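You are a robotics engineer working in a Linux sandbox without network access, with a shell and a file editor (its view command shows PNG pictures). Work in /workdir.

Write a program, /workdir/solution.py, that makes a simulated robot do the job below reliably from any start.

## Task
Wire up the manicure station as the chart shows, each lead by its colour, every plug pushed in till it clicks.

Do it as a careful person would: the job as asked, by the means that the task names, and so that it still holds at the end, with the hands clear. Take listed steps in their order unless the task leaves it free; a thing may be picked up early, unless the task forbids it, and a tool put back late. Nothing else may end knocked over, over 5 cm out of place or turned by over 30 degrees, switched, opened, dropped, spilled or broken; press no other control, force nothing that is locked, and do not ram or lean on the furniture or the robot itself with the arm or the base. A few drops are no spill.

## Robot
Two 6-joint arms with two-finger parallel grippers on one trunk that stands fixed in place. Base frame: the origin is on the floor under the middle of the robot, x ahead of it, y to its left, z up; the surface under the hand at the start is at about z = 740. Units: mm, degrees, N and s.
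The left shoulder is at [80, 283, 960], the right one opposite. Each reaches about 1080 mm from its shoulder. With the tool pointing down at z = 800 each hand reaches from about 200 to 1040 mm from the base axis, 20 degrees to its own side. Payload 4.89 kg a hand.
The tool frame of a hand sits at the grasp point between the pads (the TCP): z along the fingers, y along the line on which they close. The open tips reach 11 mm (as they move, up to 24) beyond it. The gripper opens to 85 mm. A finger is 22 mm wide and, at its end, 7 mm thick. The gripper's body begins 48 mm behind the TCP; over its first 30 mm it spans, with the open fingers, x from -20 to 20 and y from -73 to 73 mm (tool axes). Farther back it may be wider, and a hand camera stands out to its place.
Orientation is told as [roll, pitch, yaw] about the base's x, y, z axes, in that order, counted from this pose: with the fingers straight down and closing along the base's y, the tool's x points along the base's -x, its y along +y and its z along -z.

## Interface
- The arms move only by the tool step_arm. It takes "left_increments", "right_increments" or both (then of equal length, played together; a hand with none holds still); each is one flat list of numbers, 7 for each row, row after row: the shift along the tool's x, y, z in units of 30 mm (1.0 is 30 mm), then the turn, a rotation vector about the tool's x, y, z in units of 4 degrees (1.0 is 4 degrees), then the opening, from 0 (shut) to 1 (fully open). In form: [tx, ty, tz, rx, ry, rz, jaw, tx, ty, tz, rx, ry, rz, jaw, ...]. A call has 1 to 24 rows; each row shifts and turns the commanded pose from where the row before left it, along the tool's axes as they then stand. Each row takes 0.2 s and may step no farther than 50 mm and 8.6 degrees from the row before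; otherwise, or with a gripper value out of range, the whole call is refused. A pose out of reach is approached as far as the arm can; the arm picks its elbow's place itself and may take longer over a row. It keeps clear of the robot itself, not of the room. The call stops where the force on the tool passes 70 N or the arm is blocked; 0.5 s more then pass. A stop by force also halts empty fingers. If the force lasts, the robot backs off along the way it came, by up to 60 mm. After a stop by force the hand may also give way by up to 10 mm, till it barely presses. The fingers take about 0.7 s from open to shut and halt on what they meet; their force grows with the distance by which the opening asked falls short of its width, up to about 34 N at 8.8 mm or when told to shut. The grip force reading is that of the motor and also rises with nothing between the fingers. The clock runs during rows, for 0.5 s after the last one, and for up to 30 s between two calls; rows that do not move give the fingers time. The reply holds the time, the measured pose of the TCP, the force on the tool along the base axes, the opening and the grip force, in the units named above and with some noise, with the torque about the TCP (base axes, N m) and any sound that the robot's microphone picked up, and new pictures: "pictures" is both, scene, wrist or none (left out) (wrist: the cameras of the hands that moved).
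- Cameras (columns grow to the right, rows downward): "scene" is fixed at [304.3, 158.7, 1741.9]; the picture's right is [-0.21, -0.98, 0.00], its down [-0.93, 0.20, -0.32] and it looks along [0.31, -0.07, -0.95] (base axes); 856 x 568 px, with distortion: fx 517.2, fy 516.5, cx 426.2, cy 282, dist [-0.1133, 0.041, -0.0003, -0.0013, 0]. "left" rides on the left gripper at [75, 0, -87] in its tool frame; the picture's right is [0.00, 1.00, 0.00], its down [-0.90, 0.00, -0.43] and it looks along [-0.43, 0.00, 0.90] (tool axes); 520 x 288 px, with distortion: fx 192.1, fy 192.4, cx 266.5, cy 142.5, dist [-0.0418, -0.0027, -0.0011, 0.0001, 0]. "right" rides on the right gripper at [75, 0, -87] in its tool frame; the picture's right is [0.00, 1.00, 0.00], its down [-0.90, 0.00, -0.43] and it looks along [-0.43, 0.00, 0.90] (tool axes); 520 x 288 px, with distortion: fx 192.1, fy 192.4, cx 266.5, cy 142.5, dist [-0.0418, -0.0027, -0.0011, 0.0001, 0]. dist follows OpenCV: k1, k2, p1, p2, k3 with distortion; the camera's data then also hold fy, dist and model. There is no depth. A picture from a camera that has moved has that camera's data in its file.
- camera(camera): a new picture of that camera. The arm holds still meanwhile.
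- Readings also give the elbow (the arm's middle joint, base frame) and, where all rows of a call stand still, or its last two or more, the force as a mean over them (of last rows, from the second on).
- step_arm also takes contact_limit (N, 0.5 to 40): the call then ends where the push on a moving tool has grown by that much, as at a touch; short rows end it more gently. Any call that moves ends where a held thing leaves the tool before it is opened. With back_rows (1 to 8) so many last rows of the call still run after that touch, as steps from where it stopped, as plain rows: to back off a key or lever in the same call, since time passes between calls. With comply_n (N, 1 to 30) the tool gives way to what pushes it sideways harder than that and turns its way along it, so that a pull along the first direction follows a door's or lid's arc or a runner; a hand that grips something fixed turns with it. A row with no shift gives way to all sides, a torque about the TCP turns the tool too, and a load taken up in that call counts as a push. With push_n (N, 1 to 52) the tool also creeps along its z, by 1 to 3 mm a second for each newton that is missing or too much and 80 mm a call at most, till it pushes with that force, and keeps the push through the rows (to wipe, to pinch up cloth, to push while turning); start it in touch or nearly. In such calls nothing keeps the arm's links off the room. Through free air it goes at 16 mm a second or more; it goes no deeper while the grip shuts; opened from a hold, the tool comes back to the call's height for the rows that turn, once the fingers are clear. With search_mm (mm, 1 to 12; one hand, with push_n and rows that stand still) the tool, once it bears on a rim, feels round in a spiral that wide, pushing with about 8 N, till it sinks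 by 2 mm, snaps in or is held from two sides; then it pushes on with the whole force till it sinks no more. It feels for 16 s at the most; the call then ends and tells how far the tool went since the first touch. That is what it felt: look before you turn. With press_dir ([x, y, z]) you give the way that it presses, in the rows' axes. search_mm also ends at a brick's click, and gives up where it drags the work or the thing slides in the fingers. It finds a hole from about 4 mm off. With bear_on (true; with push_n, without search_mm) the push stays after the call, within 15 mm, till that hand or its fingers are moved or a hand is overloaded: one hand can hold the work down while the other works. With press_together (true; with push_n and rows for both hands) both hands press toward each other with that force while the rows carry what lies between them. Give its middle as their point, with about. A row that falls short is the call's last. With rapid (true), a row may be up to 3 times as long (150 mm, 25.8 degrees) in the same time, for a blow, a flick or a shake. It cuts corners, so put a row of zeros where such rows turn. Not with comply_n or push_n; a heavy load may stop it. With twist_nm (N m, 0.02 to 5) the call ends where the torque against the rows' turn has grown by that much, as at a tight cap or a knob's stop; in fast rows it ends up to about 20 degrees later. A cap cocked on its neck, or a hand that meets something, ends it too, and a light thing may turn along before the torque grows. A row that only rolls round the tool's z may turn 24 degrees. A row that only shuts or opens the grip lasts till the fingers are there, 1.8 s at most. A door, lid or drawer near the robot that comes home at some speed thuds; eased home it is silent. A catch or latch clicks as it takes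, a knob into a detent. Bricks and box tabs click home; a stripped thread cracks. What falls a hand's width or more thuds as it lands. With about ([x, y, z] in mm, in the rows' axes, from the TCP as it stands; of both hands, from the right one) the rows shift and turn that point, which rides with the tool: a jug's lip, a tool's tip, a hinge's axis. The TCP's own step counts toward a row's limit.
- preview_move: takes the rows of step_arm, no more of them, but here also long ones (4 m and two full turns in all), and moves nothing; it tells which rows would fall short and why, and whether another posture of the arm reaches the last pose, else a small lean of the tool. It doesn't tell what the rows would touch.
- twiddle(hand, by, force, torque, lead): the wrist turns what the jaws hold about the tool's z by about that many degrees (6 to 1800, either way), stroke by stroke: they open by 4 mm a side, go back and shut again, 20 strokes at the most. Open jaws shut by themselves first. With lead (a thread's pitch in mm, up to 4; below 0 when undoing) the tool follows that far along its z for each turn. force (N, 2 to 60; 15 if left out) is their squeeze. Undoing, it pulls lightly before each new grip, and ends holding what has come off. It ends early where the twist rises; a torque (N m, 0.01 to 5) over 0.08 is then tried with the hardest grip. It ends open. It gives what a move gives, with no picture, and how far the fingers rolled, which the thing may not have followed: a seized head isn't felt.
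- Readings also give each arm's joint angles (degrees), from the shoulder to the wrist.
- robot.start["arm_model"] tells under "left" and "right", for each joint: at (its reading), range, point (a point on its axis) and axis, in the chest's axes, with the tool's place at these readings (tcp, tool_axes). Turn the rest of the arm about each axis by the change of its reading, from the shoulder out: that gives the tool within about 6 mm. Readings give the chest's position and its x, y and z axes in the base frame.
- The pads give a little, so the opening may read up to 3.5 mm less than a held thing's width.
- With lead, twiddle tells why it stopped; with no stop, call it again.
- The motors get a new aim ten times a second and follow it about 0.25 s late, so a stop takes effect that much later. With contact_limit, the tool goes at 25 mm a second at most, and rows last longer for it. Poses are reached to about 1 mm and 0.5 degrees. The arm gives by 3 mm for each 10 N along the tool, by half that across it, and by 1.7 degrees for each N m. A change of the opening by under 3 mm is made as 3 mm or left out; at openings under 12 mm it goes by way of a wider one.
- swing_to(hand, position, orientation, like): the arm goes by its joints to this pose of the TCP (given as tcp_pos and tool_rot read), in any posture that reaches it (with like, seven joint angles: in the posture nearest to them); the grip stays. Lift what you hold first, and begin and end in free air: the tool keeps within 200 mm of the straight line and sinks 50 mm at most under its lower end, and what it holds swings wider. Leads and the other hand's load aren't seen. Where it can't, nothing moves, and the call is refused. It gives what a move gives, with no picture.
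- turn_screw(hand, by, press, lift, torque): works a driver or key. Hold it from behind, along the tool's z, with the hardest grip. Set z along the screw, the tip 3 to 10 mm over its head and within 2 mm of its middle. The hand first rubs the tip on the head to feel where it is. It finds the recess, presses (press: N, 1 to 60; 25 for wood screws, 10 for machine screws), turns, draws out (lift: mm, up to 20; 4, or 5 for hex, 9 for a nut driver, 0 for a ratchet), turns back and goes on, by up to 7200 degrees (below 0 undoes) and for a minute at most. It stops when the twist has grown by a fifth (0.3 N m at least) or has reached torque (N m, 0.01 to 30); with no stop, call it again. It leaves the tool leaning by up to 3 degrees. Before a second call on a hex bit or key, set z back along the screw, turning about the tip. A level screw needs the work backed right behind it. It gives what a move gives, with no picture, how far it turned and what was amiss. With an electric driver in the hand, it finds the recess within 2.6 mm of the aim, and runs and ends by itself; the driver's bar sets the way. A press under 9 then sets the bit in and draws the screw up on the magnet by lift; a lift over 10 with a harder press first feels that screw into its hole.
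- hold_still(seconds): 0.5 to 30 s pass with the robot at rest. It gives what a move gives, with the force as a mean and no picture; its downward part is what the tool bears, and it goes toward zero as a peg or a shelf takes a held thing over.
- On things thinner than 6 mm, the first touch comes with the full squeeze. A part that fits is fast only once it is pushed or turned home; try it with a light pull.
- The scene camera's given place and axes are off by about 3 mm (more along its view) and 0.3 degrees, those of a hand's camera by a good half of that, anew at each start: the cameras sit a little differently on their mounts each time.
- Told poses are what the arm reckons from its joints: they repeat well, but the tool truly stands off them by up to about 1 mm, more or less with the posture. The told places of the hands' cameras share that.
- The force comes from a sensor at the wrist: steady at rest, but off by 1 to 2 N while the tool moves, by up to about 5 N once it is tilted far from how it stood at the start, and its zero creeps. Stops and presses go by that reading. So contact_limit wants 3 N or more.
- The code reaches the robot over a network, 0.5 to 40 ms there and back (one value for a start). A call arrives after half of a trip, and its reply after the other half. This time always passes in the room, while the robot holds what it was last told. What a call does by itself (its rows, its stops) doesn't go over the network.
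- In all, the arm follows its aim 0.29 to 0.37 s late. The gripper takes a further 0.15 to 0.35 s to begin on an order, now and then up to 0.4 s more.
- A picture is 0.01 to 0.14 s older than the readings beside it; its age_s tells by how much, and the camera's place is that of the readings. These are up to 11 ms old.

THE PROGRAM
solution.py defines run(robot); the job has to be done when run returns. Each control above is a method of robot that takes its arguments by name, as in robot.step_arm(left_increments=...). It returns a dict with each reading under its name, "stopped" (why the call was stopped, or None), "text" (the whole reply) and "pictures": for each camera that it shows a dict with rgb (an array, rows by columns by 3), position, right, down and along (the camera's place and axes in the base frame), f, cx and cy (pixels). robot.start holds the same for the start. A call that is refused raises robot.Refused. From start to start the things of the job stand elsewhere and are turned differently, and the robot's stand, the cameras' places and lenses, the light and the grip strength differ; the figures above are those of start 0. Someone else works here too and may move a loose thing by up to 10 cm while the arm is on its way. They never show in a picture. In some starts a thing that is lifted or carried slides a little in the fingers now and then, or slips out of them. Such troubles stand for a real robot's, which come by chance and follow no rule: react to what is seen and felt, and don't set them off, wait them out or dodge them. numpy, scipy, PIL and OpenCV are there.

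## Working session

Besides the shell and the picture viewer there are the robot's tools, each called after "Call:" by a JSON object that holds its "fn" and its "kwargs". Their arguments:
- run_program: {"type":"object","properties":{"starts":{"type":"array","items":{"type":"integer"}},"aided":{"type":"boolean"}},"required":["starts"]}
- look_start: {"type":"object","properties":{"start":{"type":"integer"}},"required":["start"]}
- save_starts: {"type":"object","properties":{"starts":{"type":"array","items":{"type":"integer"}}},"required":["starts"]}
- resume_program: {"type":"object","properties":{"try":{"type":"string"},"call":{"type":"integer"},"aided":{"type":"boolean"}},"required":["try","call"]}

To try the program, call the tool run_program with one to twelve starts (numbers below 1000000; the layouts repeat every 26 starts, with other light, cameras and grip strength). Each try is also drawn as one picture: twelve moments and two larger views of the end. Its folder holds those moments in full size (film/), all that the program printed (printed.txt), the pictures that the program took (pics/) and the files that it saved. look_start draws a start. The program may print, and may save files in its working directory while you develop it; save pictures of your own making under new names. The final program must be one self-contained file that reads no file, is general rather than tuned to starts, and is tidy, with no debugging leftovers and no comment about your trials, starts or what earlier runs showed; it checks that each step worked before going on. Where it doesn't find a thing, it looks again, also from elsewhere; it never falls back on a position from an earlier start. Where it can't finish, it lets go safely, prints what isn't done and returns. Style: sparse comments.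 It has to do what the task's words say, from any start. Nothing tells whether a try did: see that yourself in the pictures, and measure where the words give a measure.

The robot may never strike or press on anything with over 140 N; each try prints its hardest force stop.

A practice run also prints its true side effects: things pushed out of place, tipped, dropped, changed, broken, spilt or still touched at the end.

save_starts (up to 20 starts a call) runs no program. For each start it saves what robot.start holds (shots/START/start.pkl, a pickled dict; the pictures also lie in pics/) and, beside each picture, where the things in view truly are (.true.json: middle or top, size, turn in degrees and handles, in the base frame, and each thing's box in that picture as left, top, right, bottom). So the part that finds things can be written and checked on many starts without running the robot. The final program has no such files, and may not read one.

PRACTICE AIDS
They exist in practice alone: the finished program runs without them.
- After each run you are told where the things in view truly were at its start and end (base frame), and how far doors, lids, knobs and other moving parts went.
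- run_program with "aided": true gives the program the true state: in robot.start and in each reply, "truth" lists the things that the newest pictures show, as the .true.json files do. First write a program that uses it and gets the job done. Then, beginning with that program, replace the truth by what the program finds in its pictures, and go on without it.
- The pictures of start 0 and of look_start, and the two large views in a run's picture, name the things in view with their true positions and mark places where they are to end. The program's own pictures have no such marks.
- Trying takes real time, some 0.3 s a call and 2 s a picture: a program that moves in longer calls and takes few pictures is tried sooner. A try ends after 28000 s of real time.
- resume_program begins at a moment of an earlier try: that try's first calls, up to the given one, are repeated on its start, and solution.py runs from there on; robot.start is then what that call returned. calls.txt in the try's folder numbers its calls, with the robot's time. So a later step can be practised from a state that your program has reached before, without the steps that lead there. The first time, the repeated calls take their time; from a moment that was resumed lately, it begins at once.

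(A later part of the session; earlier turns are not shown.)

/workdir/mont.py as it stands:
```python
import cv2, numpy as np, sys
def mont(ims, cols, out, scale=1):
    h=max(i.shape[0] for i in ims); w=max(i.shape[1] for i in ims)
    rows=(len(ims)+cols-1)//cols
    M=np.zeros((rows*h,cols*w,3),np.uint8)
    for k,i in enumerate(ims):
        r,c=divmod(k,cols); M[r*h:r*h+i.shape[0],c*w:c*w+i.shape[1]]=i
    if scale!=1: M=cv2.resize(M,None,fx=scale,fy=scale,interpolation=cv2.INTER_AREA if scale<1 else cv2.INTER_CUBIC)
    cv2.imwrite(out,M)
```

Call:
{"fn": "run_program", "kwargs": {"starts": [144,145,146,147,148,149,150,151,152,153,154,157]}}

```text
start 144: the program ran to its end; ended at 771 s after 478 calls; force stops 0; side effects: none; picture: runs/025_start144/film.png
truly, at the start (base frame, mm): purple lead middle [685.0, 145.0, 743.0]; purple plug middle [799.0, 185.0, 746.0], turned -91.0 degrees; purple plug middle [792.0, 103.0, 746.0], turned -86.0 degrees; yellow lead middle [610.0, 369.0, 743.0]; yellow plug middle [707.0, 435.0, 746.0], turned -76.0 degrees; yellow plug middle [727.0, 358.0, 746.0], turned -76.0 degrees; green lead middle [650.0, -5.0, 744.0]; green plug middle [766.0, -26.0, 746.0], turned -119.0 degrees; green plug middle [726.0, -95.0, 746.0], turned -120.0 degrees; red lead middle [651.0, 58.0, 745.0]; red plug middle [732.0, 136.0, 747.0], turned -71.0 degrees; red plug middle [775.0, 67.0, 747.0], turned -66.0 degrees; blue lead middle [607.0, -111.0, 743.0]; blue plug middle [728.0, -155.0, 746.0], turned -128.0 degrees; blue plug middle [678.0, -217.0, 746.0], turned -128.0 degrees; mini curing lamp middle [890.0, 441.0, 778.0], turned -92.0 degrees
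truly, at the end (base frame, mm): purple lead middle [732.0, 291.0, 754.0]; purple plug middle [836.0, 392.0, 770.0], turned -89.0 degrees; purple plug middle [835.0, 199.0, 770.0], turned -90.0 degrees; yellow lead middle [728.0, 221.0, 753.0]; yellow plug middle [837.0, 295.0, 770.0], turned -90.0 degrees; yellow plug middle [837.0, 159.0, 770.0], turned -90.0 degrees; green lead middle [727.0, 48.0, 753.0]; green plug middle [835.0, 118.0, 770.0], turned -90.0 degrees; green plug middle [836.0, -21.0, 770.0], turned -90.0 degrees; red lead middle [732.0, -21.0, 754.0]; red plug middle [837.0, 79.0, 770.0], turned -90.0 degrees; red plug middle [836.0, -110.0, 770.0], turned -90.0 degrees; blue lead middle [726.0, -226.0, 754.0]; blue plug middle [846.0, -166.0, 770.0], turned -90.0 degrees; blue plug middle [846.0, -280.0, 770.0], turned -90.0 degrees; desk ring light middle [906.0, 295.0, 861.0], turned -90.0 degrees
Setback: the green lead is caught

start 145: the program ran to its end; ended at 650 s after 410 calls; force stops 0; side effects: none; picture: runs/025_start145/film.png
truly, at the start (base frame, mm): purple lead middle [721.0, 184.0, 743.0]; purple plug middle [840.0, 185.0, 746.0], turned -109.0 degrees; purple plug middle [813.0, 109.0, 746.0], turned -109.0 degrees; yellow lead middle [688.0, 243.0, 744.0]; yellow plug middle [781.0, 317.0, 746.0], turned -71.0 degrees; yellow plug middle [807.0, 241.0, 747.0], turned -71.0 degrees; green lead middle [738.0, -106.0, 743.0]; green plug middle [853.0, -81.0, 746.0], turned -97.0 degrees; green plug middle [843.0, -160.0, 746.0], turned -97.0 degrees; red lead middle [674.0, 79.0, 743.0]; red plug middle [789.0, 50.0, 746.0], turned -124.0 degrees; red plug middle [744.0, -16.0, 746.0],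 turned -124.0 degrees; blue lead middle [685.0, -391.0, 743.0]; blue plug middle [777.0, -303.0, 746.0], turned -65.0 degrees; blue plug middle [812.0, -375.0, 746.0], turned -65.0 degrees; mini curing lamp middle [955.0, 335.0, 778.0], turned -90.0 degrees
truly, at the end (base frame, mm): purple lead middle [782.0, 190.0, 754.0]; purple plug middle [886.0, 288.0, 770.0], turned -91.0 degrees; purple plug middle [886.0, 100.0, 770.0], turned -90.0 degrees; yellow lead middle [778.0, 122.0, 757.0]; yellow plug middle [885.0, 60.0, 770.0], turned 90.0 degrees; yellow plug middle [887.0, 195.0, 770.0], turned 90.0 degrees; green lead middle [777.0, -42.0, 754.0]; green plug middle [886.0, 20.0, 770.0], turned -90.0 degrees; green plug middle [886.0, -105.0, 770.0], turned -91.0 degrees; red lead middle [784.0, -127.0, 760.0]; red plug middle [887.0, -220.0, 770.0], turned 90.0 degrees; red plug middle [887.0, -20.0, 770.0], turned 90.0 degrees; blue lead middle [776.0, -317.0, 755.0]; blue plug middle [896.0, -276.0, 770.0], turned -90.0 degrees; blue plug middle [897.0, -361.0, 770.0], turned -89.0 degrees

start 146: the program ran to its end; ended at 570 s after 377 calls; force stops 0; side effects: none; picture: runs/025_start146/film.png
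truly, at the start (base frame, mm): purple lead middle [679.0, 148.0, 744.0]; purple plug middle [795.0, 170.0, 746.0], turned -99.0 degrees; purple plug middle [783.0, 91.0, 746.0], turned -99.0 degrees; yellow lead middle [626.0, 239.0, 743.0]; yellow plug middle [743.0, 251.0, 746.0], turned -102.0 degrees; yellow plug middle [723.0, 166.0, 746.0], turned -106.0 degrees; green lead middle [644.0, -260.0, 743.0]; green plug middle [725.0, -174.0, 746.0], turned -64.0 degrees; green plug middle [760.0, -245.0, 746.0], turned -63.0 degrees; red lead middle [662.0, 30.0, 743.0]; red plug middle [778.0, 52.0, 746.0], turned -99.0 degrees; red plug middle [765.0, -27.0, 746.0], turned -99.0 degrees; blue lead middle [601.0, -353.0, 744.0]; blue plug middle [728.0, -332.0, 747.0], turned -99.0 degrees; blue plug middle [715.0, -411.0, 746.0], turned -99.0 degrees; desk ring light middle [905.0, 145.0, 861.0], turned -90.0 degrees
truly, at the end (base frame, mm): purple lead middle [731.0, 139.0, 754.0]; purple plug middle [835.0, 237.0, 770.0], turned -90.0 degrees; purple plug middle [836.0, 50.0, 770.0], turned -90.0 degrees; yellow lead middle [728.0, 73.0, 753.0]; yellow plug middle [837.0, 145.0, 770.0], turned -90.0 degrees; yellow plug middle [836.0, 10.0, 770.0], turned -90.0 degrees; green lead middle [728.0, -95.0, 753.0]; green plug middle [837.0, -31.0, 770.0], turned -90.0 degrees; green plug middle [837.0, -156.0, 770.0], turned -90.0 degrees; red lead middle [735.0, -180.0, 755.0]; red plug middle [836.0, -71.0, 770.0], turned -90.0 degrees; red plug middle [837.0, -281.0, 770.0], turned -91.0 degrees; blue lead middle [727.0, -391.0, 754.0]; blue plug middle [847.0, -337.0, 770.0], turned -90.0 degrees; blue plug middle [846.0, -441.0, 770.0], turned -90.0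 degrees; mini curing lamp middle [906.0, 285.0, 778.0], turned -90.0 degrees

start 147: the program ran to its end; ended at 609 s after 377 calls; force stops 0; side effects: none; picture: runs/025_start147/film.png
truly, at the start (base frame, mm): purple lead middle [611.0, 270.0, 743.0]; purple plug middle [727.0, 295.0, 746.0], turned -98.0 degrees; purple plug middle [716.0, 215.0, 746.0], turned -98.0 degrees; yellow lead middle [660.0, 419.0, 743.0]; yellow plug middle [769.0, 466.0, 746.0], turned -86.0 degrees; yellow plug middle [774.0, 386.0, 746.0], turned -86.0 degrees; green lead middle [647.0, -54.0, 743.0]; green plug middle [753.0, -1.0, 746.0], turned -83.0 degrees; green plug middle [762.0, -80.0, 746.0], turned -83.0 degrees; red lead middle [667.0, 167.0, 743.0]; red plug middle [783.0, 205.0, 746.0], turned -96.0 degrees; red plug middle [774.0, 126.0, 746.0], turned -96.0 degrees; blue lead middle [609.0, -238.0, 743.0]; blue plug middle [722.0, -179.0, 746.0], turned -80.0 degrees; blue plug middle [736.0, -258.0, 746.0], turned -80.0 degrees; foot pedal middle [905.0, -272.0, 768.0], turned -90.0 degrees
truly, at the end (base frame, mm): purple lead middle [733.0, 293.0, 754.0]; purple plug middle [835.0, 401.0, 770.0], turned -89.0 degrees; purple plug middle [836.0, 196.0, 770.0], turned -91.0 degrees; yellow lead middle [728.0, 220.0, 753.0]; yellow plug middle [837.0, 295.0, 770.0], turned -90.0 degrees; yellow plug middle [836.0, 156.0, 770.0], turned -90.0 degrees; green lead middle [728.0, 45.0, 754.0]; green plug middle [837.0, 116.0, 770.0], turned -90.0 degrees; green plug middle [836.0, -24.0, 770.0], turned -90.0 degrees; red lead middle [733.0, -29.0, 755.0]; red plug middle [836.0, 76.0, 770.0], turned -90.0 degrees; red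 plug middle [836.0, -117.0, 770.0], turned -90.0 degrees; blue lead middle [727.0, -224.0, 754.0]; blue plug middle [847.0, -173.0, 770.0], turned -90.0 degrees; blue plug middle [847.0, -272.0, 770.0], turned -90.0 degrees; desk ring light middle [906.0, 295.0, 861.0], turned -90.0 degrees

start 148: the program ran to its end; ended at 816 s after 502 calls; force stops 0; side effects: none; picture: runs/025_start148/film.png
truly, at the start (base frame, mm): purple lead middle [686.0, 199.0, 743.0]; purple plug middle [804.0, 195.0, 746.0], turned -112.0 degrees; purple plug middle [775.0, 121.0, 746.0], turned -112.0 degrees; yellow lead middle [641.0, 376.0, 743.0]; yellow plug middle [758.0, 369.0, 746.0], turned -113.0 degrees; yellow plug middle [727.0, 295.0, 746.0], turned -113.0 degrees; green lead middle [597.0, -179.0, 743.0]; green plug middle [694.0, -115.0, 746.0], turned -77.0 degrees; green plug middle [716.0, -192.0, 746.0], turned -77.0 degrees; red lead middle [623.0, -40.0, 743.0]; red plug middle [713.0, 37.0, 746.0], turned -70.0 degrees; red plug middle [741.0, -38.0, 746.0], turned -70.0 degrees; blue lead middle [582.0, -230.0, 745.0]; blue plug middle [705.0, -265.0, 747.0], turned -123.0 degrees; blue plug middle [660.0, -330.0, 746.0], turned -122.0 degrees; drill unit middle [893.0, -251.0, 770.0], turned -96.0 degrees
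truly, at the end (base frame, mm): purple lead middle [733.0, 196.0, 754.0]; purple plug middle [836.0, 300.0, 770.0], turned -90.0 degrees; purple plug middle [837.0, 101.0, 770.0], turned -91.0 degrees; yellow lead middle [728.0, 125.0, 753.0]; yellow plug middle [836.0, 196.0, 770.0], turned -90.0 degrees; yellow plug middle [837.0, 60.0, 770.0], turned -90.0 degrees; green lead middle [728.0, -45.0, 753.0]; green plug middle [837.0, 20.0, 770.0], turned -90.0 degrees; green plug middle [837.0, -107.0, 770.0], turned -90.0 degrees; red lead middle [734.0, -129.0, 754.0]; red plug middle [836.0, -20.0, 770.0], turned -90.0 degrees; red plug middle [836.0, -228.0, 770.0], turned -91.0 degrees; blue lead middle [726.0, -326.0, 754.0]; blue plug middle [846.0, -284.0, 770.0], turned -90.0 degrees; blue plug middle [846.0, -372.0, 770.0], turned -89.0 degrees; mini curing lamp middle [906.0, 347.0, 778.0], turned -90.0 degrees

start 149: the program ran to its end; ended at 687 s after 421 calls; force stops 0; side effects: none; picture: runs/025_start149/film.png
truly, at the start (base frame, mm): purple lead middle [732.0, 101.0, 743.0]; purple plug middle [850.0, 96.0, 746.0], turned -112.0 degrees; purple plug middle [820.0, 22.0, 746.0], turned -112.0 degrees; yellow lead middle [596.0, 171.0, 741.0]; yellow plug middle [709.0, 204.0, 746.0], turned -93.0 degrees; yellow plug middle [705.0, 124.0, 747.0], turned -93.0 degrees; green lead middle [719.0, -112.0, 743.0]; green plug middle [838.0, -105.0, 746.0], turned -108.0 degrees; green plug middle [812.0, -182.0, 746.0], turned -102.0 degrees; red lead middle [695.0, -82.0, 744.0]; red plug middle [810.0, -62.0, 746.0], turned -97.0 degrees; red plug middle [800.0, -138.0, 746.0], turned -102.0 degrees; blue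 lead middle [679.0, -305.0, 743.0]; blue plug middle [796.0, -252.0, 746.0], turned -84.0 degrees; blue plug middle [804.0, -332.0, 746.0], turned -84.0 degrees; foot pedal middle [941.0, -467.0, 768.0], turned -99.0 degrees
truly, at the end (base frame, mm): purple lead middle [782.0, 89.0, 754.0]; purple plug middle [887.0, 188.0, 770.0], turned -91.0 degrees; purple plug middle [887.0, 0.0, 770.0], turned -90.0 degrees; yellow lead middle [778.0, 22.0, 757.0]; yellow plug middle [886.0, -40.0, 770.0], turned 90.0 degrees; yellow plug middle [887.0, 94.0, 770.0], turned 90.0 degrees; green lead middle [777.0, -147.0, 753.0]; green plug middle [885.0, -80.0, 770.0], turned -90.0 degrees; green plug middle [887.0, -211.0, 770.0], turned -90.0 degrees; red lead middle [782.0, -219.0, 754.0]; red plug middle [887.0, -120.0, 770.0], turned -90.0 degrees; red plug middle [887.0, -309.0, 770.0], turned -91.0 degrees; blue lead middle [777.0, -418.0, 754.0]; blue plug middle [897.0, -366.0, 770.0], turned -90.0 degrees; blue plug middle [897.0, -475.0, 770.0], turned -90.0 degrees

start 150: the program ran to its end; ended at 568 s after 380 calls; force stops 0; side effects: none; picture: runs/025_start150/film.png
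truly, at the start (base frame, mm): purple lead middle [596.0, 220.0, 743.0]; purple plug middle [682.0, 300.0, 746.0], turned -67.0 degrees; purple plug middle [714.0, 227.0, 746.0], turned -67.0 degrees; yellow lead middle [613.0, 373.0, 743.0]; yellow plug middle [715.0, 433.0, 746.0], turned -80.0 degrees; yellow plug middle [729.0, 354.0, 746.0], turned -80.0 degrees; green lead middle [537.0, -6.0, 743.0]; green plug middle [655.0, 2.0, 746.0], turned -106.0 degrees; green plug middle [633.0, -75.0, 746.0], turned -106.0 degrees; red lead middle [605.0, 70.0, 743.0]; red plug middle [705.0, 98.0, 746.0], turned -79.0 degrees; red plug middle [721.0, 20.0, 746.0], turned -79.0 degrees; blue lead middle [576.0, -239.0, 743.0]; blue plug middle [685.0, -172.0, 746.0], turned -77.0 degrees; blue plug middle [704.0, -250.0, 746.0], turned -77.0 degrees; desk ring light middle [855.0, 295.0, 861.0], turned -90.0 degrees
truly, at the end (base frame, mm): purple lead middle [682.0, 290.0, 754.0]; purple plug middle [787.0, 388.0, 770.0], turned -90.0 degrees; purple plug middle [786.0, 200.0, 770.0], turned -90.0 degrees; yellow lead middle [678.0, 222.0, 753.0]; yellow plug middle [786.0, 295.0, 770.0], turned -90.0 degrees; yellow plug middle [787.0, 160.0, 770.0], turned -90.0 degrees; green lead middle [678.0, 51.0, 754.0]; green plug middle [787.0, 120.0, 770.0], turned -90.0 degrees; green plug middle [787.0, -19.0, 770.0], turned -90.0 degrees; red lead middle [682.0, -5.0, 755.0]; red plug middle [787.0, 80.0, 770.0], turned -90.0 degrees; red plug middle [785.0, -106.0, 770.0], turned -91.0 degrees; blue lead middle [676.0, -218.0, 754.0]; blue plug middle [796.0, -162.0, 770.0], turned -90.0 degrees; blue plug middle [796.0, -271.0, 770.0], turned -90.0 degrees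; desk ring light middle [856.0, 295.0, 861.0], turned -90.0 degrees

start 151: the program ran to its end; ended at 629 s after 398 calls; force stops 0; side effects: none; picture: runs/025_start151/film.png
truly, at the start (base frame, mm): purple lead middle [670.0, 71.0, 743.0]; purple plug middle [786.0, 94.0, 746.0], turned -99.0 degrees; purple plug middle [774.0, 15.0, 746.0], turned -99.0 degrees; yellow lead middle [632.0, 117.0, 744.0]; yellow plug middle [749.0, 134.0, 746.0], turned -101.0 degrees; yellow plug middle [734.0, 56.0, 746.0], turned -101.0 degrees; green lead middle [646.0, -282.0, 743.0]; green plug middle [750.0, -227.0, 746.0], turned -82.0 degrees; green plug middle [761.0, -307.0, 746.0], turned -82.0 degrees; red lead middle [644.0, -87.0, 743.0]; red plug middle [762.0, -99.0, 746.0], turned -116.0 degrees; red plug middle [727.0, -171.0, 746.0], turned -116.0 degrees; blue lead middle [573.0, -395.0, 742.0]; blue plug middle [696.0, -363.0, 746.0], turned -94.0 degrees; blue plug middle [691.0, -443.0, 746.0], turned -94.0 degrees; desk ring light middle [905.0, 95.0, 861.0], turned -90.0 degrees
truly, at the end (base frame, mm): purple lead middle [733.0, 85.0, 754.0]; purple plug middle [836.0, 188.0, 770.0], turned -91.0 degrees; purple plug middle [835.0, -10.0, 770.0], turned -91.0 degrees; yellow lead middle [728.0, 19.0, 753.0]; yellow plug middle [836.0, 95.0, 770.0], turned -90.0 degrees; yellow plug middle [836.0, -50.0, 770.0], turned -90.0 degrees; green lead middle [728.0, -157.0, 753.0]; green plug middle [837.0, -90.0, 770.0], turned -90.0 degrees; green plug middle [837.0, -221.0, 770.0], turned -90.0 degrees; red lead middle [733.0, -234.0, 755.0]; red plug middle [836.0, -130.0, 770.0], turned -90.0 degrees; red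 plug middle [836.0, -329.0, 770.0], turned -91.0 degrees; blue lead middle [726.0, -431.0, 755.0]; blue plug middle [846.0, -386.0, 770.0], turned -90.0 degrees; blue plug middle [847.0, -472.0, 770.0], turned -90.0 degrees; mini curing lamp middle [906.0, 235.0, 778.0], turned -90.0 degrees

start 152: the program ran to its end; ended at 685 s after 423 calls; force stops 0; side effects: none; picture: runs/025_start152/film.png
truly, at the start (base frame, mm): purple lead middle [681.0, 128.0, 743.0]; purple plug middle [760.0, 212.0, 746.0], turned -63.0 degrees; purple plug middle [800.0, 145.0, 747.0], turned -65.0 degrees; yellow lead middle [691.0, 338.0, 743.0]; yellow plug middle [779.0, 417.0, 746.0], turned -68.0 degrees; yellow plug middle [809.0, 342.0, 746.0], turned -68.0 degrees; green lead middle [686.0, -151.0, 744.0]; green plug middle [778.0, -77.0, 746.0], turned -71.0 degrees; green plug middle [805.0, -153.0, 746.0], turned -71.0 degrees; red lead middle [718.0, 97.0, 744.0]; red plug middle [846.0, 93.0, 746.0], turned -103.0 degrees; red plug middle [797.0, 18.0, 746.0], turned -113.0 degrees; blue lead middle [684.0, -215.0, 743.0]; blue plug middle [810.0, -200.0, 747.0], turned -103.0 degrees; blue plug middle [796.0, -279.0, 746.0], turned -101.0 degrees; foot pedal middle [934.0, -320.0, 768.0], turned -92.0 degrees
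truly, at the end (base frame, mm): purple lead middle [782.0, 239.0, 753.0]; purple plug middle [885.0, 341.0, 769.0], turned -88.0 degrees; purple plug middle [886.0, 149.0, 769.0], turned -90.0 degrees; yellow lead middle [777.0, 172.0, 753.0]; yellow plug middle [885.0, 245.0, 770.0], turned -90.0 degrees; yellow plug middle [886.0, 109.0, 770.0], turned -90.0 degrees; green lead middle [778.0, 7.0, 753.0]; green plug middle [886.0, 69.0, 770.0], turned -90.0 degrees; green plug middle [887.0, -52.0, 770.0], turned -90.0 degrees; red lead middle [782.0, -69.0, 757.0]; red plug middle [886.0, -155.0, 770.0], turned 90.0 degrees; red plug middle [886.0, 29.0, 770.0], turned 90.0 degrees; blue lead middle [776.0, -264.0, 754.0]; blue plug middle [895.0, -211.0, 770.0], turned -90.0 degrees; blue plug middle [896.0, -321.0, 770.0], turned -90.0 degrees

start 153: the program ran to its end; ended at 629 s after 391 calls; force stops 0; side effects: none; picture: runs/025_start153/film.png
truly, at the start (base frame, mm): purple lead middle [576.0, 35.0, 744.0]; purple plug middle [687.0, 72.0, 746.0], turned -90.0 degrees; purple plug middle [688.0, -7.0, 746.0], turned -94.0 degrees; yellow lead middle [601.0, 267.0, 743.0]; yellow plug middle [709.0, 315.0, 746.0], turned -86.0 degrees; yellow plug middle [715.0, 235.0, 746.0], turned -86.0 degrees; green lead middle [598.0, -200.0, 743.0]; green plug middle [703.0, -145.0, 746.0], turned -82.0 degrees; green plug middle [714.0, -224.0, 746.0], turned -82.0 degrees; red lead middle [609.0, 7.0, 743.0]; red plug middle [723.0, 28.0, 746.0], turned -99.0 degrees; red plug middle [713.0, -52.0, 746.0], turned -97.0 degrees; blue lead middle [596.0, -400.0, 743.0]; blue plug middle [680.0, -304.0, 746.0], turned -60.0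 degrees; blue plug middle [721.0, -373.0, 746.0], turned -60.0 degrees; desk ring light middle [855.0, 195.0, 861.0], turned -90.0 degrees
truly, at the end (base frame, mm): purple lead middle [683.0, 186.0, 754.0]; purple plug middle [787.0, 288.0, 770.0], turned -91.0 degrees; purple plug middle [786.0, 94.0, 770.0], turned -90.0 degrees; yellow lead middle [677.0, 119.0, 753.0]; yellow plug middle [785.0, 195.0, 770.0], turned -90.0 degrees; yellow plug middle [786.0, 54.0, 770.0], turned -90.0 degrees; green lead middle [677.0, -53.0, 753.0]; green plug middle [786.0, 14.0, 770.0], turned -90.0 degrees; green plug middle [786.0, -115.0, 770.0], turned -90.0 degrees; red lead middle [680.0, -121.0, 754.0]; red plug middle [785.0, -26.0, 770.0], turned -90.0 degrees; red plug middle [785.0, -206.0, 770.0], turned -91.0 degrees; blue lead middle [677.0, -323.0, 754.0]; blue plug middle [797.0, -262.0, 770.0], turned -90.0 degrees; blue plug middle [797.0, -387.0, 770.0], turned -90.0 degrees; mini curing lamp middle [856.0, 335.0, 778.0], turned -90.0 degrees

start 154: the program ran to its end; ended at 673 s after 422 calls; force stops 0; side effects: none; picture: runs/025_start154/film.png
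truly, at the start (base frame, mm): purple lead middle [650.0, 167.0, 743.0]; purple plug middle [757.0, 216.0, 746.0], turned -85.0 degrees; purple plug middle [764.0, 136.0, 746.0], turned -85.0 degrees; yellow lead middle [662.0, 385.0, 743.0]; yellow plug middle [780.0, 379.0, 746.0], turned -112.0 degrees; yellow plug middle [750.0, 305.0, 746.0], turned -112.0 degrees; green lead middle [717.0, -87.0, 743.0]; green plug middle [835.0, -82.0, 746.0], turned -107.0 degrees; green plug middle [811.0, -158.0, 746.0], turned -107.0 degrees; red lead middle [683.0, 44.0, 743.0]; red plug middle [791.0, 93.0, 746.0], turned -86.0 degrees; red plug middle [797.0, 13.0, 746.0], turned -86.0 degrees; blue lead middle [595.0, -272.0, 741.0]; blue plug middle [688.0, -184.0, 746.0], turned -65.0 degrees; blue plug middle [722.0, -257.0, 746.0], turned -65.0 degrees; mini curing lamp middle [948.0, 395.0, 778.0], turned -84.0 degrees
truly, at the end (base frame, mm): purple lead middle [783.0, 247.0, 754.0]; purple plug middle [886.0, 352.0, 770.0], turned -89.0 degrees; purple plug middle [885.0, 149.0, 770.0], turned -90.0 degrees; yellow lead middle [777.0, 171.0, 753.0]; yellow plug middle [886.0, 245.0, 770.0], turned -90.0 degrees; yellow plug middle [886.0, 109.0, 770.0], turned -90.0 degrees; green lead middle [777.0, 5.0, 753.0]; green plug middle [886.0, 69.0, 770.0], turned -90.0 degrees; green plug middle [886.0, -56.0, 770.0], turned -90.0 degrees; red lead middle [785.0, -81.0, 754.0]; red plug middle [886.0, 29.0, 770.0], turned -90.0 degrees; red plug middle [886.0, -184.0, 770.0], turned -91.0 degrees; blue lead middle [776.0, -289.0, 754.0]; blue plug middle [896.0, -240.0, 770.0], turned -90.0 degrees; blue plug middle [896.0, -322.0, 770.0], turned -90.0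 degrees
Setback: the foot pedal is not where it was

start 157: the program ran to its end; ended at 757 s after 463 calls; force stops 0; side effects: none; picture: runs/025_start157/film.png
truly, at the start (base frame, mm): purple lead middle [575.0, 114.0, 742.0]; purple plug middle [689.0, 145.0, 746.0], turned -95.0 degrees; purple plug middle [682.0, 65.0, 746.0], turned -95.0 degrees; yellow lead middle [620.0, 403.0, 743.0]; yellow plug middle [735.0, 378.0, 746.0], turned -122.0 degrees; yellow plug middle [693.0, 310.0, 746.0], turned -122.0 degrees; green lead middle [598.0, -84.0, 743.0]; green plug middle [711.0, -49.0, 746.0], turned -92.0 degrees; green plug middle [708.0, -129.0, 746.0], turned -92.0 degrees; red lead middle [666.0, 116.0, 747.0]; red plug middle [754.0, 190.0, 746.0], turned -67.0 degrees; red plug middle [785.0, 117.0, 746.0], turned -67.0 degrees; blue lead middle [649.0, -296.0, 743.0]; blue plug middle [763.0, -238.0, 746.0], turned -81.0 degrees; blue plug middle [775.0, -317.0, 746.0], turned -81.0 degrees; desk ring light middle [905.0, 245.0, 861.0], turned -90.0 degrees
truly, at the end (base frame, mm): purple lead middle [811.0, 258.0, 755.0]; purple plug middle [972.0, 308.0, 770.0], turned -93.0 degrees; purple plug middle [836.0, 150.0, 770.0], turned -91.0 degrees; yellow lead middle [727.0, 174.0, 752.0]; yellow plug middle [836.0, 245.0, 770.0], turned -90.0 degrees; yellow plug middle [836.0, 110.0, 770.0], turned -90.0 degrees; green lead middle [727.0, 4.0, 753.0]; green plug middle [835.0, 69.0, 770.0], turned -89.0 degrees; green plug middle [836.0, -57.0, 770.0], turned -89.0 degrees; red lead middle [731.0, -66.0, 757.0]; red plug middle [837.0, 29.0, 770.0], turned -90.0 degrees; red plug middle [836.0,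 -154.0, 770.0], turned -90.0 degrees; blue lead middle [726.0, -262.0, 755.0]; blue plug middle [847.0, -210.0, 770.0], turned -90.0 degrees; blue plug middle [846.0, -318.0, 770.0], turned -90.0 degrees; desk ring light middle [906.0, 245.0, 861.0], turned -90.0 degrees
```

View /workdir/runs/025_start144/film.png

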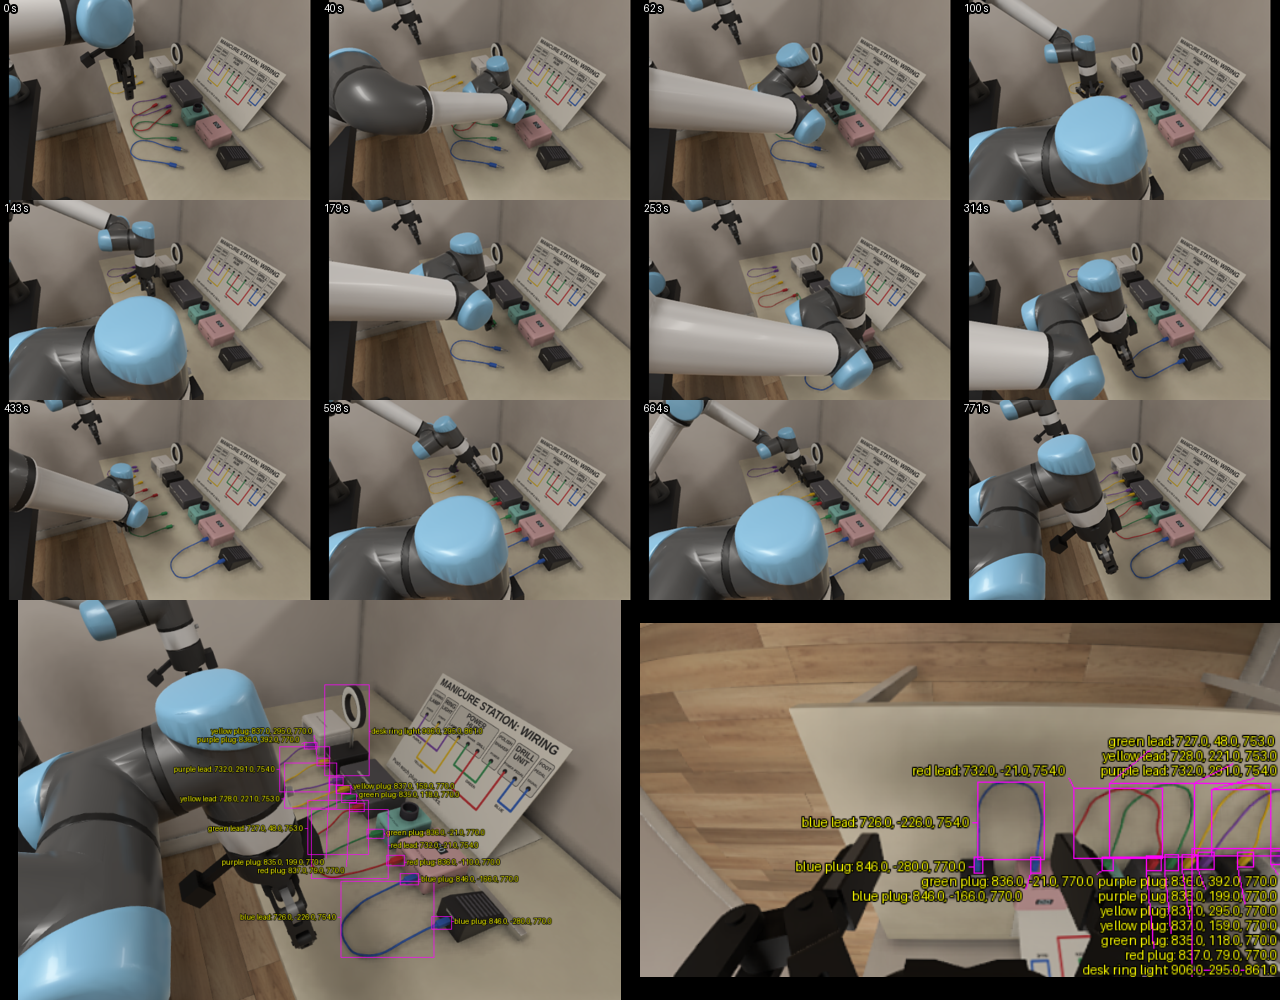

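View /workdir/runs/025_start154/film.png

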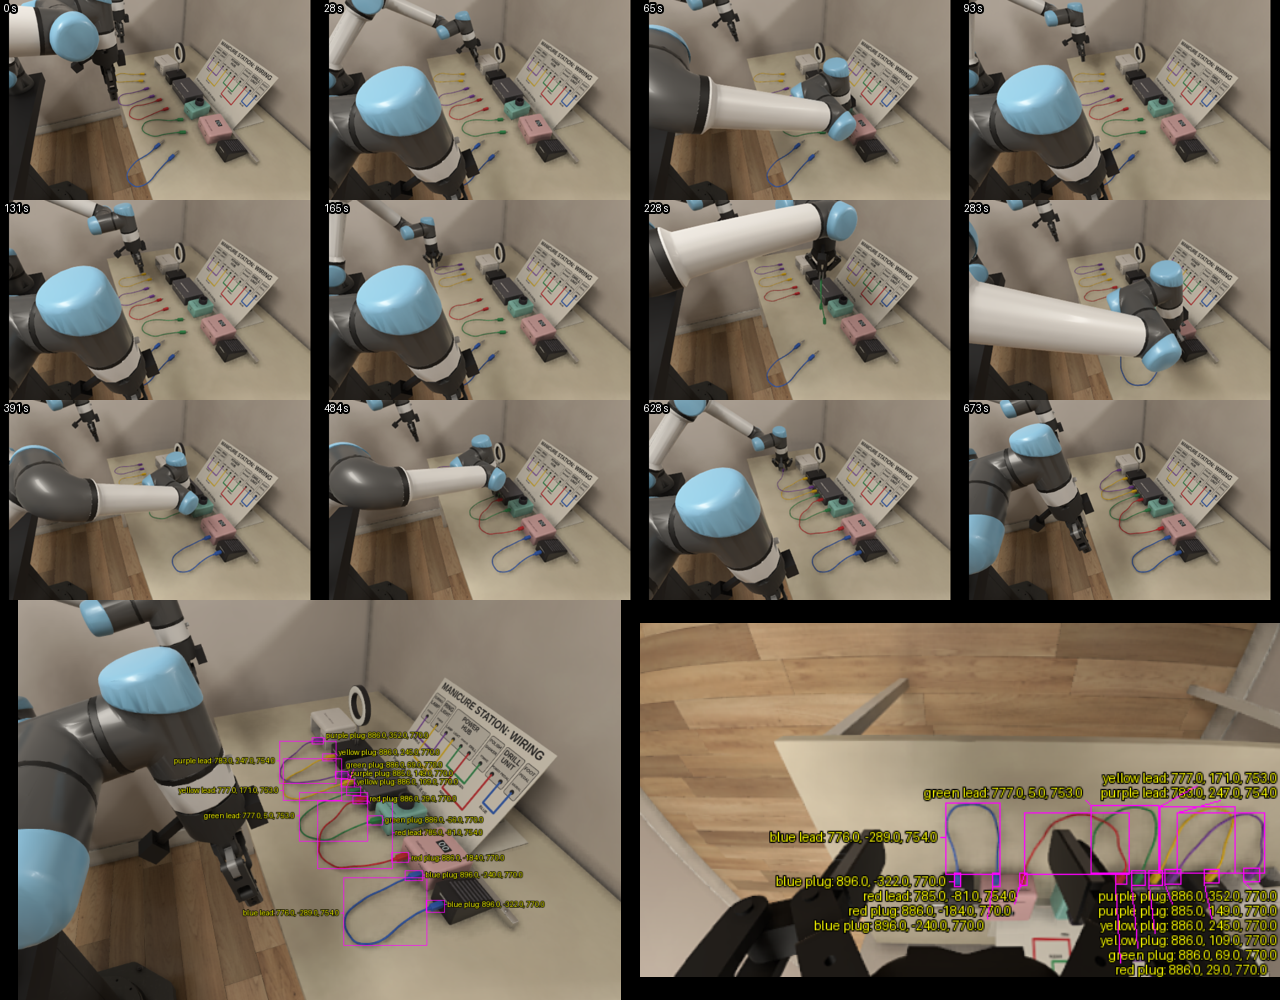

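View /workdir/runs/025_start157/film.png

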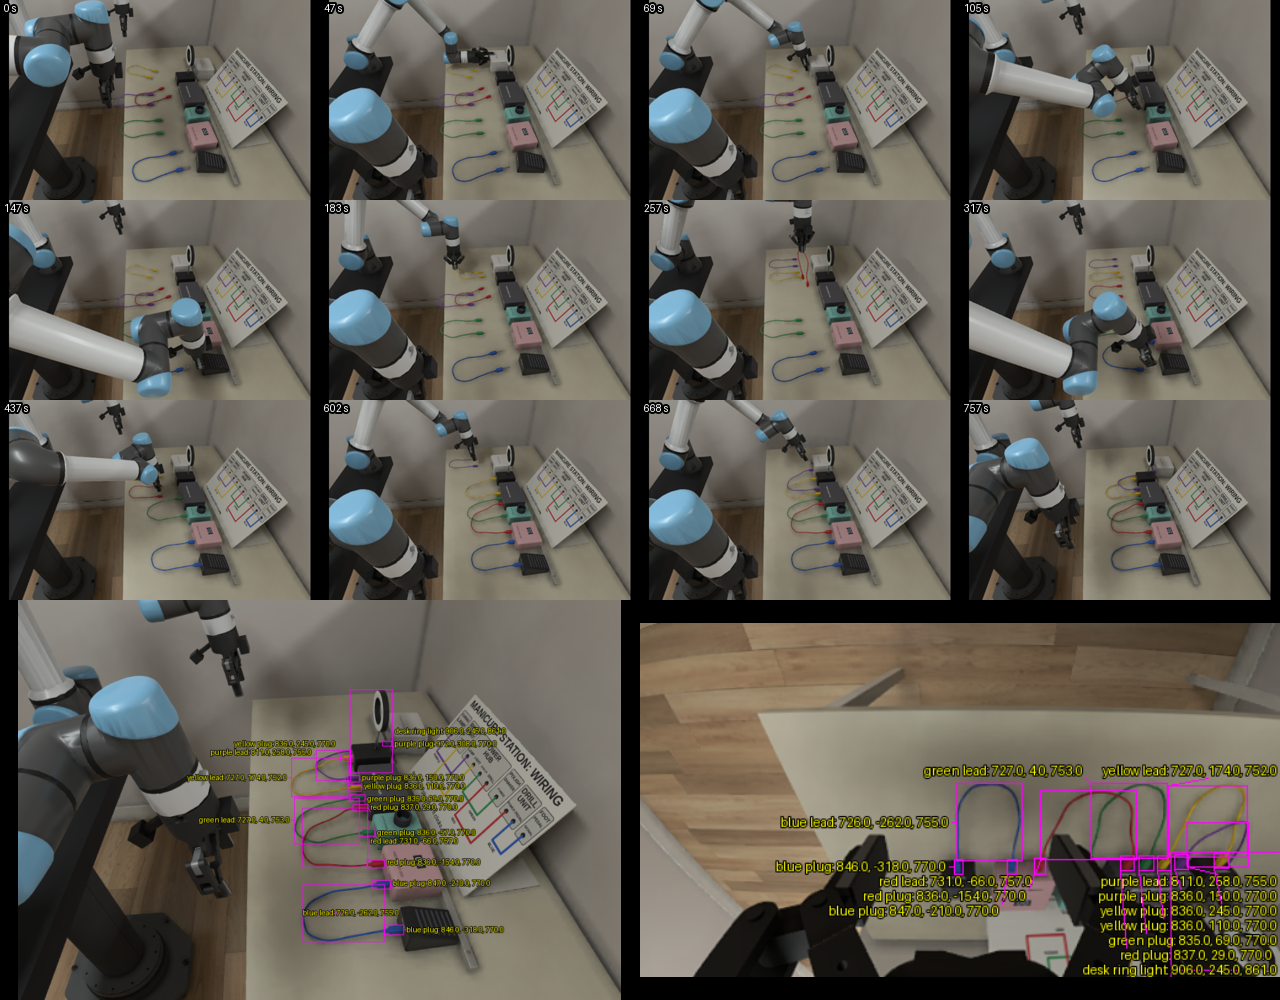

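```bash
cd /workdir && ls runs/025_start144 && for d in runs/025_start*; do echo -n "$d snaps: "; grep -c -i "snap" $d/calls.txt; done; head -5 runs/025_start144/calls.txt; cat unaided.py; ls shots | head -40 | tr '\n' ' '
```

```text
calls.txt
film
film.png
pics
printed.txt
solution.py
runs/025_start144 snaps: 0
runs/025_start145 snaps: 0
runs/025_start146 snaps: 0
runs/025_start147 snaps: 0
runs/025_start148 snaps: 0
runs/025_start149 snaps: 0
runs/025_start150 snaps: 0
runs/025_start151 snaps: 0
runs/025_start152 snaps: 0
runs/025_start153 snaps: 0
runs/025_start154 snaps: 0
runs/025_start157 snaps: 0
1 1.7 s step_arm
2 3.4 s step_arm
3 5.1 s step_arm
4 15.7 s step_arm
5 17.0 s step_arm
# offline views from an unaided run's pictures (hand pose recovered from the camera's)
from dev import *
CAM=np.array([[0,1,0],[-0.9026,0,-0.4305],[-0.4305,0,0.9026]])
def uview(f,opening=85.,shift=(0,0,0)):
    p=load(f); ax=np.array([p[k] for k in ('right','down','along')]); tool=ax.T@CAM
    return View(p,p['position']-tool@[75,0,-87],tool,opening,shift)
def upics(d): return [f for f in sorted(glob.glob(d+'/pics/*.png')) if not os.path.basename(f).startswith('000')]
0 1 10 11 12 13 14 15 16 17 18 19 2 20 21 22 23 24 25 26 27 28 29 3 30 31 32 33 34 35 36 37 38 39 4 5 6 7 8 9 
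```

```bash
cd /workdir && cat dev.py | head -40 && sed -n '/^def find_devices/,/^def /p' solution.py | head -50 && sed -n '/^def fit_front/,/^def /p' solution.py && sed -n '/^KINDS/,/^[A-Z_]* = /p' solution.py && ls runs/025_start144/pics | head -24 | tr '\n' ' ' && ls runs/025_start144/pics | tail -24 | tr '\n' ' '
```

```text
import sys,glob,json,pickle,re,os
import numpy as np, cv2
from mont import mont
def build(): return '\n\n'.join(open(f).read() for f in sorted(glob.glob('/workdir/src/[a-y]_*.py')))
exec(compile(build(),'built','exec'))
from camt import load
def run007(s,cal=True):
    d=f'/workdir/runs/007_start{s}'; fs=[f for f in sorted(glob.glob(d+'/pics/*.png')) if not os.path.basename(f).startswith('000')]
    ls=[l for l in open(d+'/printed.txt') if l.startswith(' t ')]; out={'left':[],'right':[]}
    for f,l in zip(fs,ls):
        p=np.array(re.search(r' p \[(.*?)\]',l)[1].split(),float); r=eval(re.search(r'rot (\[.*?\])',l)[1]); w=float(re.search(r' w (\S+)',l)[1])
        out['left' if 'left' in f else 'right'].append((load(f),p,orientation(*r),w))
    V={}
    for h in out:
        sh=camera_shift([View(*a) for a in out[h][:3]]) if cal else np.zeros(3)
        V[h]=[View(*a,sh) for a in out[h]]
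    return V
S007=[1,2,4,5,6,7,8,9,10,11,12]
def bgr(a): return np.clip(a,0,255).astype(np.uint8)[:,:,::-1].copy()
def truth(s):
    T={}
    for k in (s%26,s%26+26):
        for c in ['scene','left','right']:
            f=f'/workdir/shots/{k}/pics/000_{c}.true.json'
            if os.path.exists(f):
                for t in json.load(open(f))['things']: T[(t['name'],tuple(t['centre']))]=t
    return [t for t in T.values() if 'lead' not in t['name']]
def vload(f):
    return View(*pickle.load(open(f,'rb')))
def vshow(fs,cols=3,scale=1,out='/workdir/v/a.png',crop=None):
    ims=[]
    for f in fs:
        i=bgr(pickle.load(open(f,'rb'))[0]['rgb'])[::-1,::-1].copy()
        if crop: i=i[crop[0]:crop[1],crop[2]:crop[3]].copy()
        cv2.putText(i,re.sub(r'.*runs/|start|.pkl','',f),(3,i.shape[0]-6),0,.4,(255,255,255)); ims.append(i)
    mont(ims,cols,out,scale)
np.set_printoptions(precision=1, suppress=True)
Pose.__repr__ = lambda p: f"<{p.place[0]:.1f},{p.place[1]:.1f} {p.yaw:.1f} s{p.score:.2f}>"
def tplugs(d,n):
    out=[]
def find_devices(views):
    """The best choice of candidates that keeps the devices in their order, from left to right."""
    rows = [((), 0.0)]
    for name, kind in KINDS.items():
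        candidates = device_candidates(views, kind)
        longer = list(rows)
        for chosen, score in rows:
            for pose in candidates:
                if not chosen or adjoin(KINDS[chosen[-1][0]], chosen[-1][1], kind, pose):
                    longer.append((chosen + ((name, pose),), score + pose.score))
        rows = sorted(longer, key=lambda row: -row[1])[:80]
    return dict(rows[0][0])


def adjoin(left_kind, left, right_kind, right):
def fit_front(views, kind, filled, guess, reach=16, span=14):
    pose = match_front(views, kind, filled, guess, reach, reach)
    for turn in (span, 3):
        pose = match_front(views, kind, filled, turn_front(views, kind, pose, turn), 4, 4)
    return pose


PLUG_HALF = 6.5
BODY_HALF = 14.0
PLUG_Z = TABLE + PLUG_HALF
CABLE_Z = TABLE + 2.0
PINS = {"purple": 10.0, "yellow": 10.0, "green": 10.0, "red": 10.0, "blue": 30.0}
BODY = np.vstack([corners((-x, x), (-y, y), (-z, z))
                  for x, y, z in ((14, 4.8, 4.8), (12.3, 6.5, 4.8), (12.3, 4.8, 6.5))])
SLEEVE = np.vstack([corners((-BODY_HALF,), (-3, 3), (-3, 3)), corners((-BODY_HALF - 11,), (-2, 2), (-2, 2))])
TAIL = np.vstack([SLEEVE, corners((-BODY_HALF - 19,), (-2, 2), (-3, 1))])


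def distance_outside(pixels, outline):
KINDS = {
    "curing lamp": Kind(140, 76, 110, (-0.02, 0.10), (0.55, 3.0), ((-47.5, "POWER"),)),
    "ring light": Kind(70, 55, 110, (-0.02, 0.09), (0.0, 0.42), ((0, "POWER"),)),
    "power hub": Kind(165, 55, 110, (-0.02, 0.18), (0.24, 0.8),
                      ((60, "LAMP"), (20, "LIGHT"), (-20, "SHAKER"), (-60, "DRILL"))),
    "polish shaker": Kind(74, 56, 110, (-0.4, 0.05), (0.4, 3.0), ((0, "POWER"),)),
    "drill unit": Kind(118, 60, 110, (0.19, 0.11), (0.5, 3.0), ((28, "POWER"), (-28, "PEDAL"))),
    "foot pedal": Kind(70, 55, 50, (-0.02, 0.09), (0.0, 0.5), ((0, "SIGNAL"),)),
}


def likeness(view, kind):
    tint, light = (cv2.medianBlur(image, 5) for image in (view.tint, view.light))
    spread = (0.07 + 0.15 * abs(kind.tint[0]), 0.065)
    hue = np.exp(-0.5 * (((tint - kind.tint) / spread) ** 2).sum(2))
    low, high = kind.light
    within = np.clip((light - low) / 0.1 + 0.5, 0, 1) * np.clip((high - light) / 0.1 + 0.5, 0, 1)
    return (hue * within).astype(np.float32)


def plan_map(views, images, points):
    """The images' values at these points, the nearer views counting more."""
    total, weight = 0, 1e-3
    for view, image in zip(views, images):
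        seen = view.sample(view.clear, points) * (300 / np.linalg.norm(points - view.position, axis=-1)) ** 4
        total, weight = total + seen * view.sample(image, points), weight + seen
    return (total / weight).astype(np.float32)


def device_candidates(views, kind, cell=3.0):
    """Places where something of this colour and size stands; a pose is the foot of its front's middle."""
    xs, ys = np.arange(600, 1200, cell), np.arange(-620, 660, cell)
    plane = lattice(xs, ys, TABLE)[:, :, 0]
    matches = [likeness(view, kind) for view in views]
    foot, top = (plan_map(views, matches, plane + UP * height) for height in (0, kind.height))
    offsets = np.arange(-50, 51) * cell
    yaws = np.arange(-21, 22, 3)
    scores = []
    for yaw in yaws:
        local = lattice(offsets, offsets, 0)[:, :, 0] @ frame(yaw).T
        ahead, aside = local[..., 0], np.abs(local[..., 1]) - kind.width / 2

        def mean_over(image, start, end, beside=False):
            part = (ahead >= start) & (ahead < end) & ((aside >= 0) & (aside < 12) if beside else aside < 0)
            return cv2.filter2D(image, -1, (part / part.sum()).astype(np.float32), borderType=cv2.BORDER_CONSTANT)

        scores.append(mean_over(top, 0, kind.depth) - 0.7 * mean_over(top, 0, kind.depth, True)
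                      - 0.3 * mean_over(top, DEPTH, DEPTH + 15)
                      + 0.5 * (mean_over(foot, 0, 25) - mean_over(foot, -20, 0)))
    best, turn = np.max(scores, 0), np.argmax(scores, 0)
    peaks = np.argwhere((best == ndimage.maximum_filter(best, 25)) & (best > 0.15))
    found = [Pose(np.array([xs[i], ys[j], TABLE]), float(yaws[turn[i, j]]), float(best[i, j])) for i, j in peaks]
    return sorted(found, key=lambda pose: -pose.score)[:12]


def find_devices(views):
    """The best choice of candidates that keeps the devices in their order, from left to right."""
    rows = [((), 0.0)]
    for name, kind in KINDS.items():
        candidates = device_candidates(views, kind)
        longer = list(rows)
        for chosen, score in rows:
            for pose in candidates:
                if not chosen or adjoin(KINDS[chosen[-1][0]], chosen[-1][1], kind, pose):
                    longer.append((chosen + ((name, pose),), score + pose.score))
        rows = sorted(longer, key=lambda row: -row[1])[:80]
    return dict(rows[0][0])


def adjoin(left_kind, left, right_kind, right):
    """Whether two devices can be neighbours: side by side, or one partly behind the other."""
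    ahead, aside = abs(left.place[0] - right.place[0]), left.place[1] - right.place[1]
    gap = aside - (left_kind.width + right_kind.width) / 2
    return ahead < 180 and gap < 160 and (gap > -12 or (aside > -30 and ahead > DEPTH - 10))


PRINT_PROUD = 1.8
000_left.json 000_left.png 000_right.json 000_right.png 000_scene.json 000_scene.png 001_left.json 001_left.png 001_right.json 001_right.png 002_left.json 002_left.png 002_right.json 002_right.png 003_left.json 003_left.png 003_right.json 003_right.png 007_left.json 007_left.png 017_left.json 017_left.png 021_right.json 021_right.png 480_left.json 480_left.png 492_left.json 492_left.png 494_left.json 494_left.png 495_left.json 495_left.png 505_left.json 505_left.png 518_left.json 518_left.png 520_left.json 520_left.png 522_left.json 522_left.png 524_right.json 524_right.png 525_right.json 525_right.png 527_right.json 527_right.png 529_right.json 529_right.png 
```

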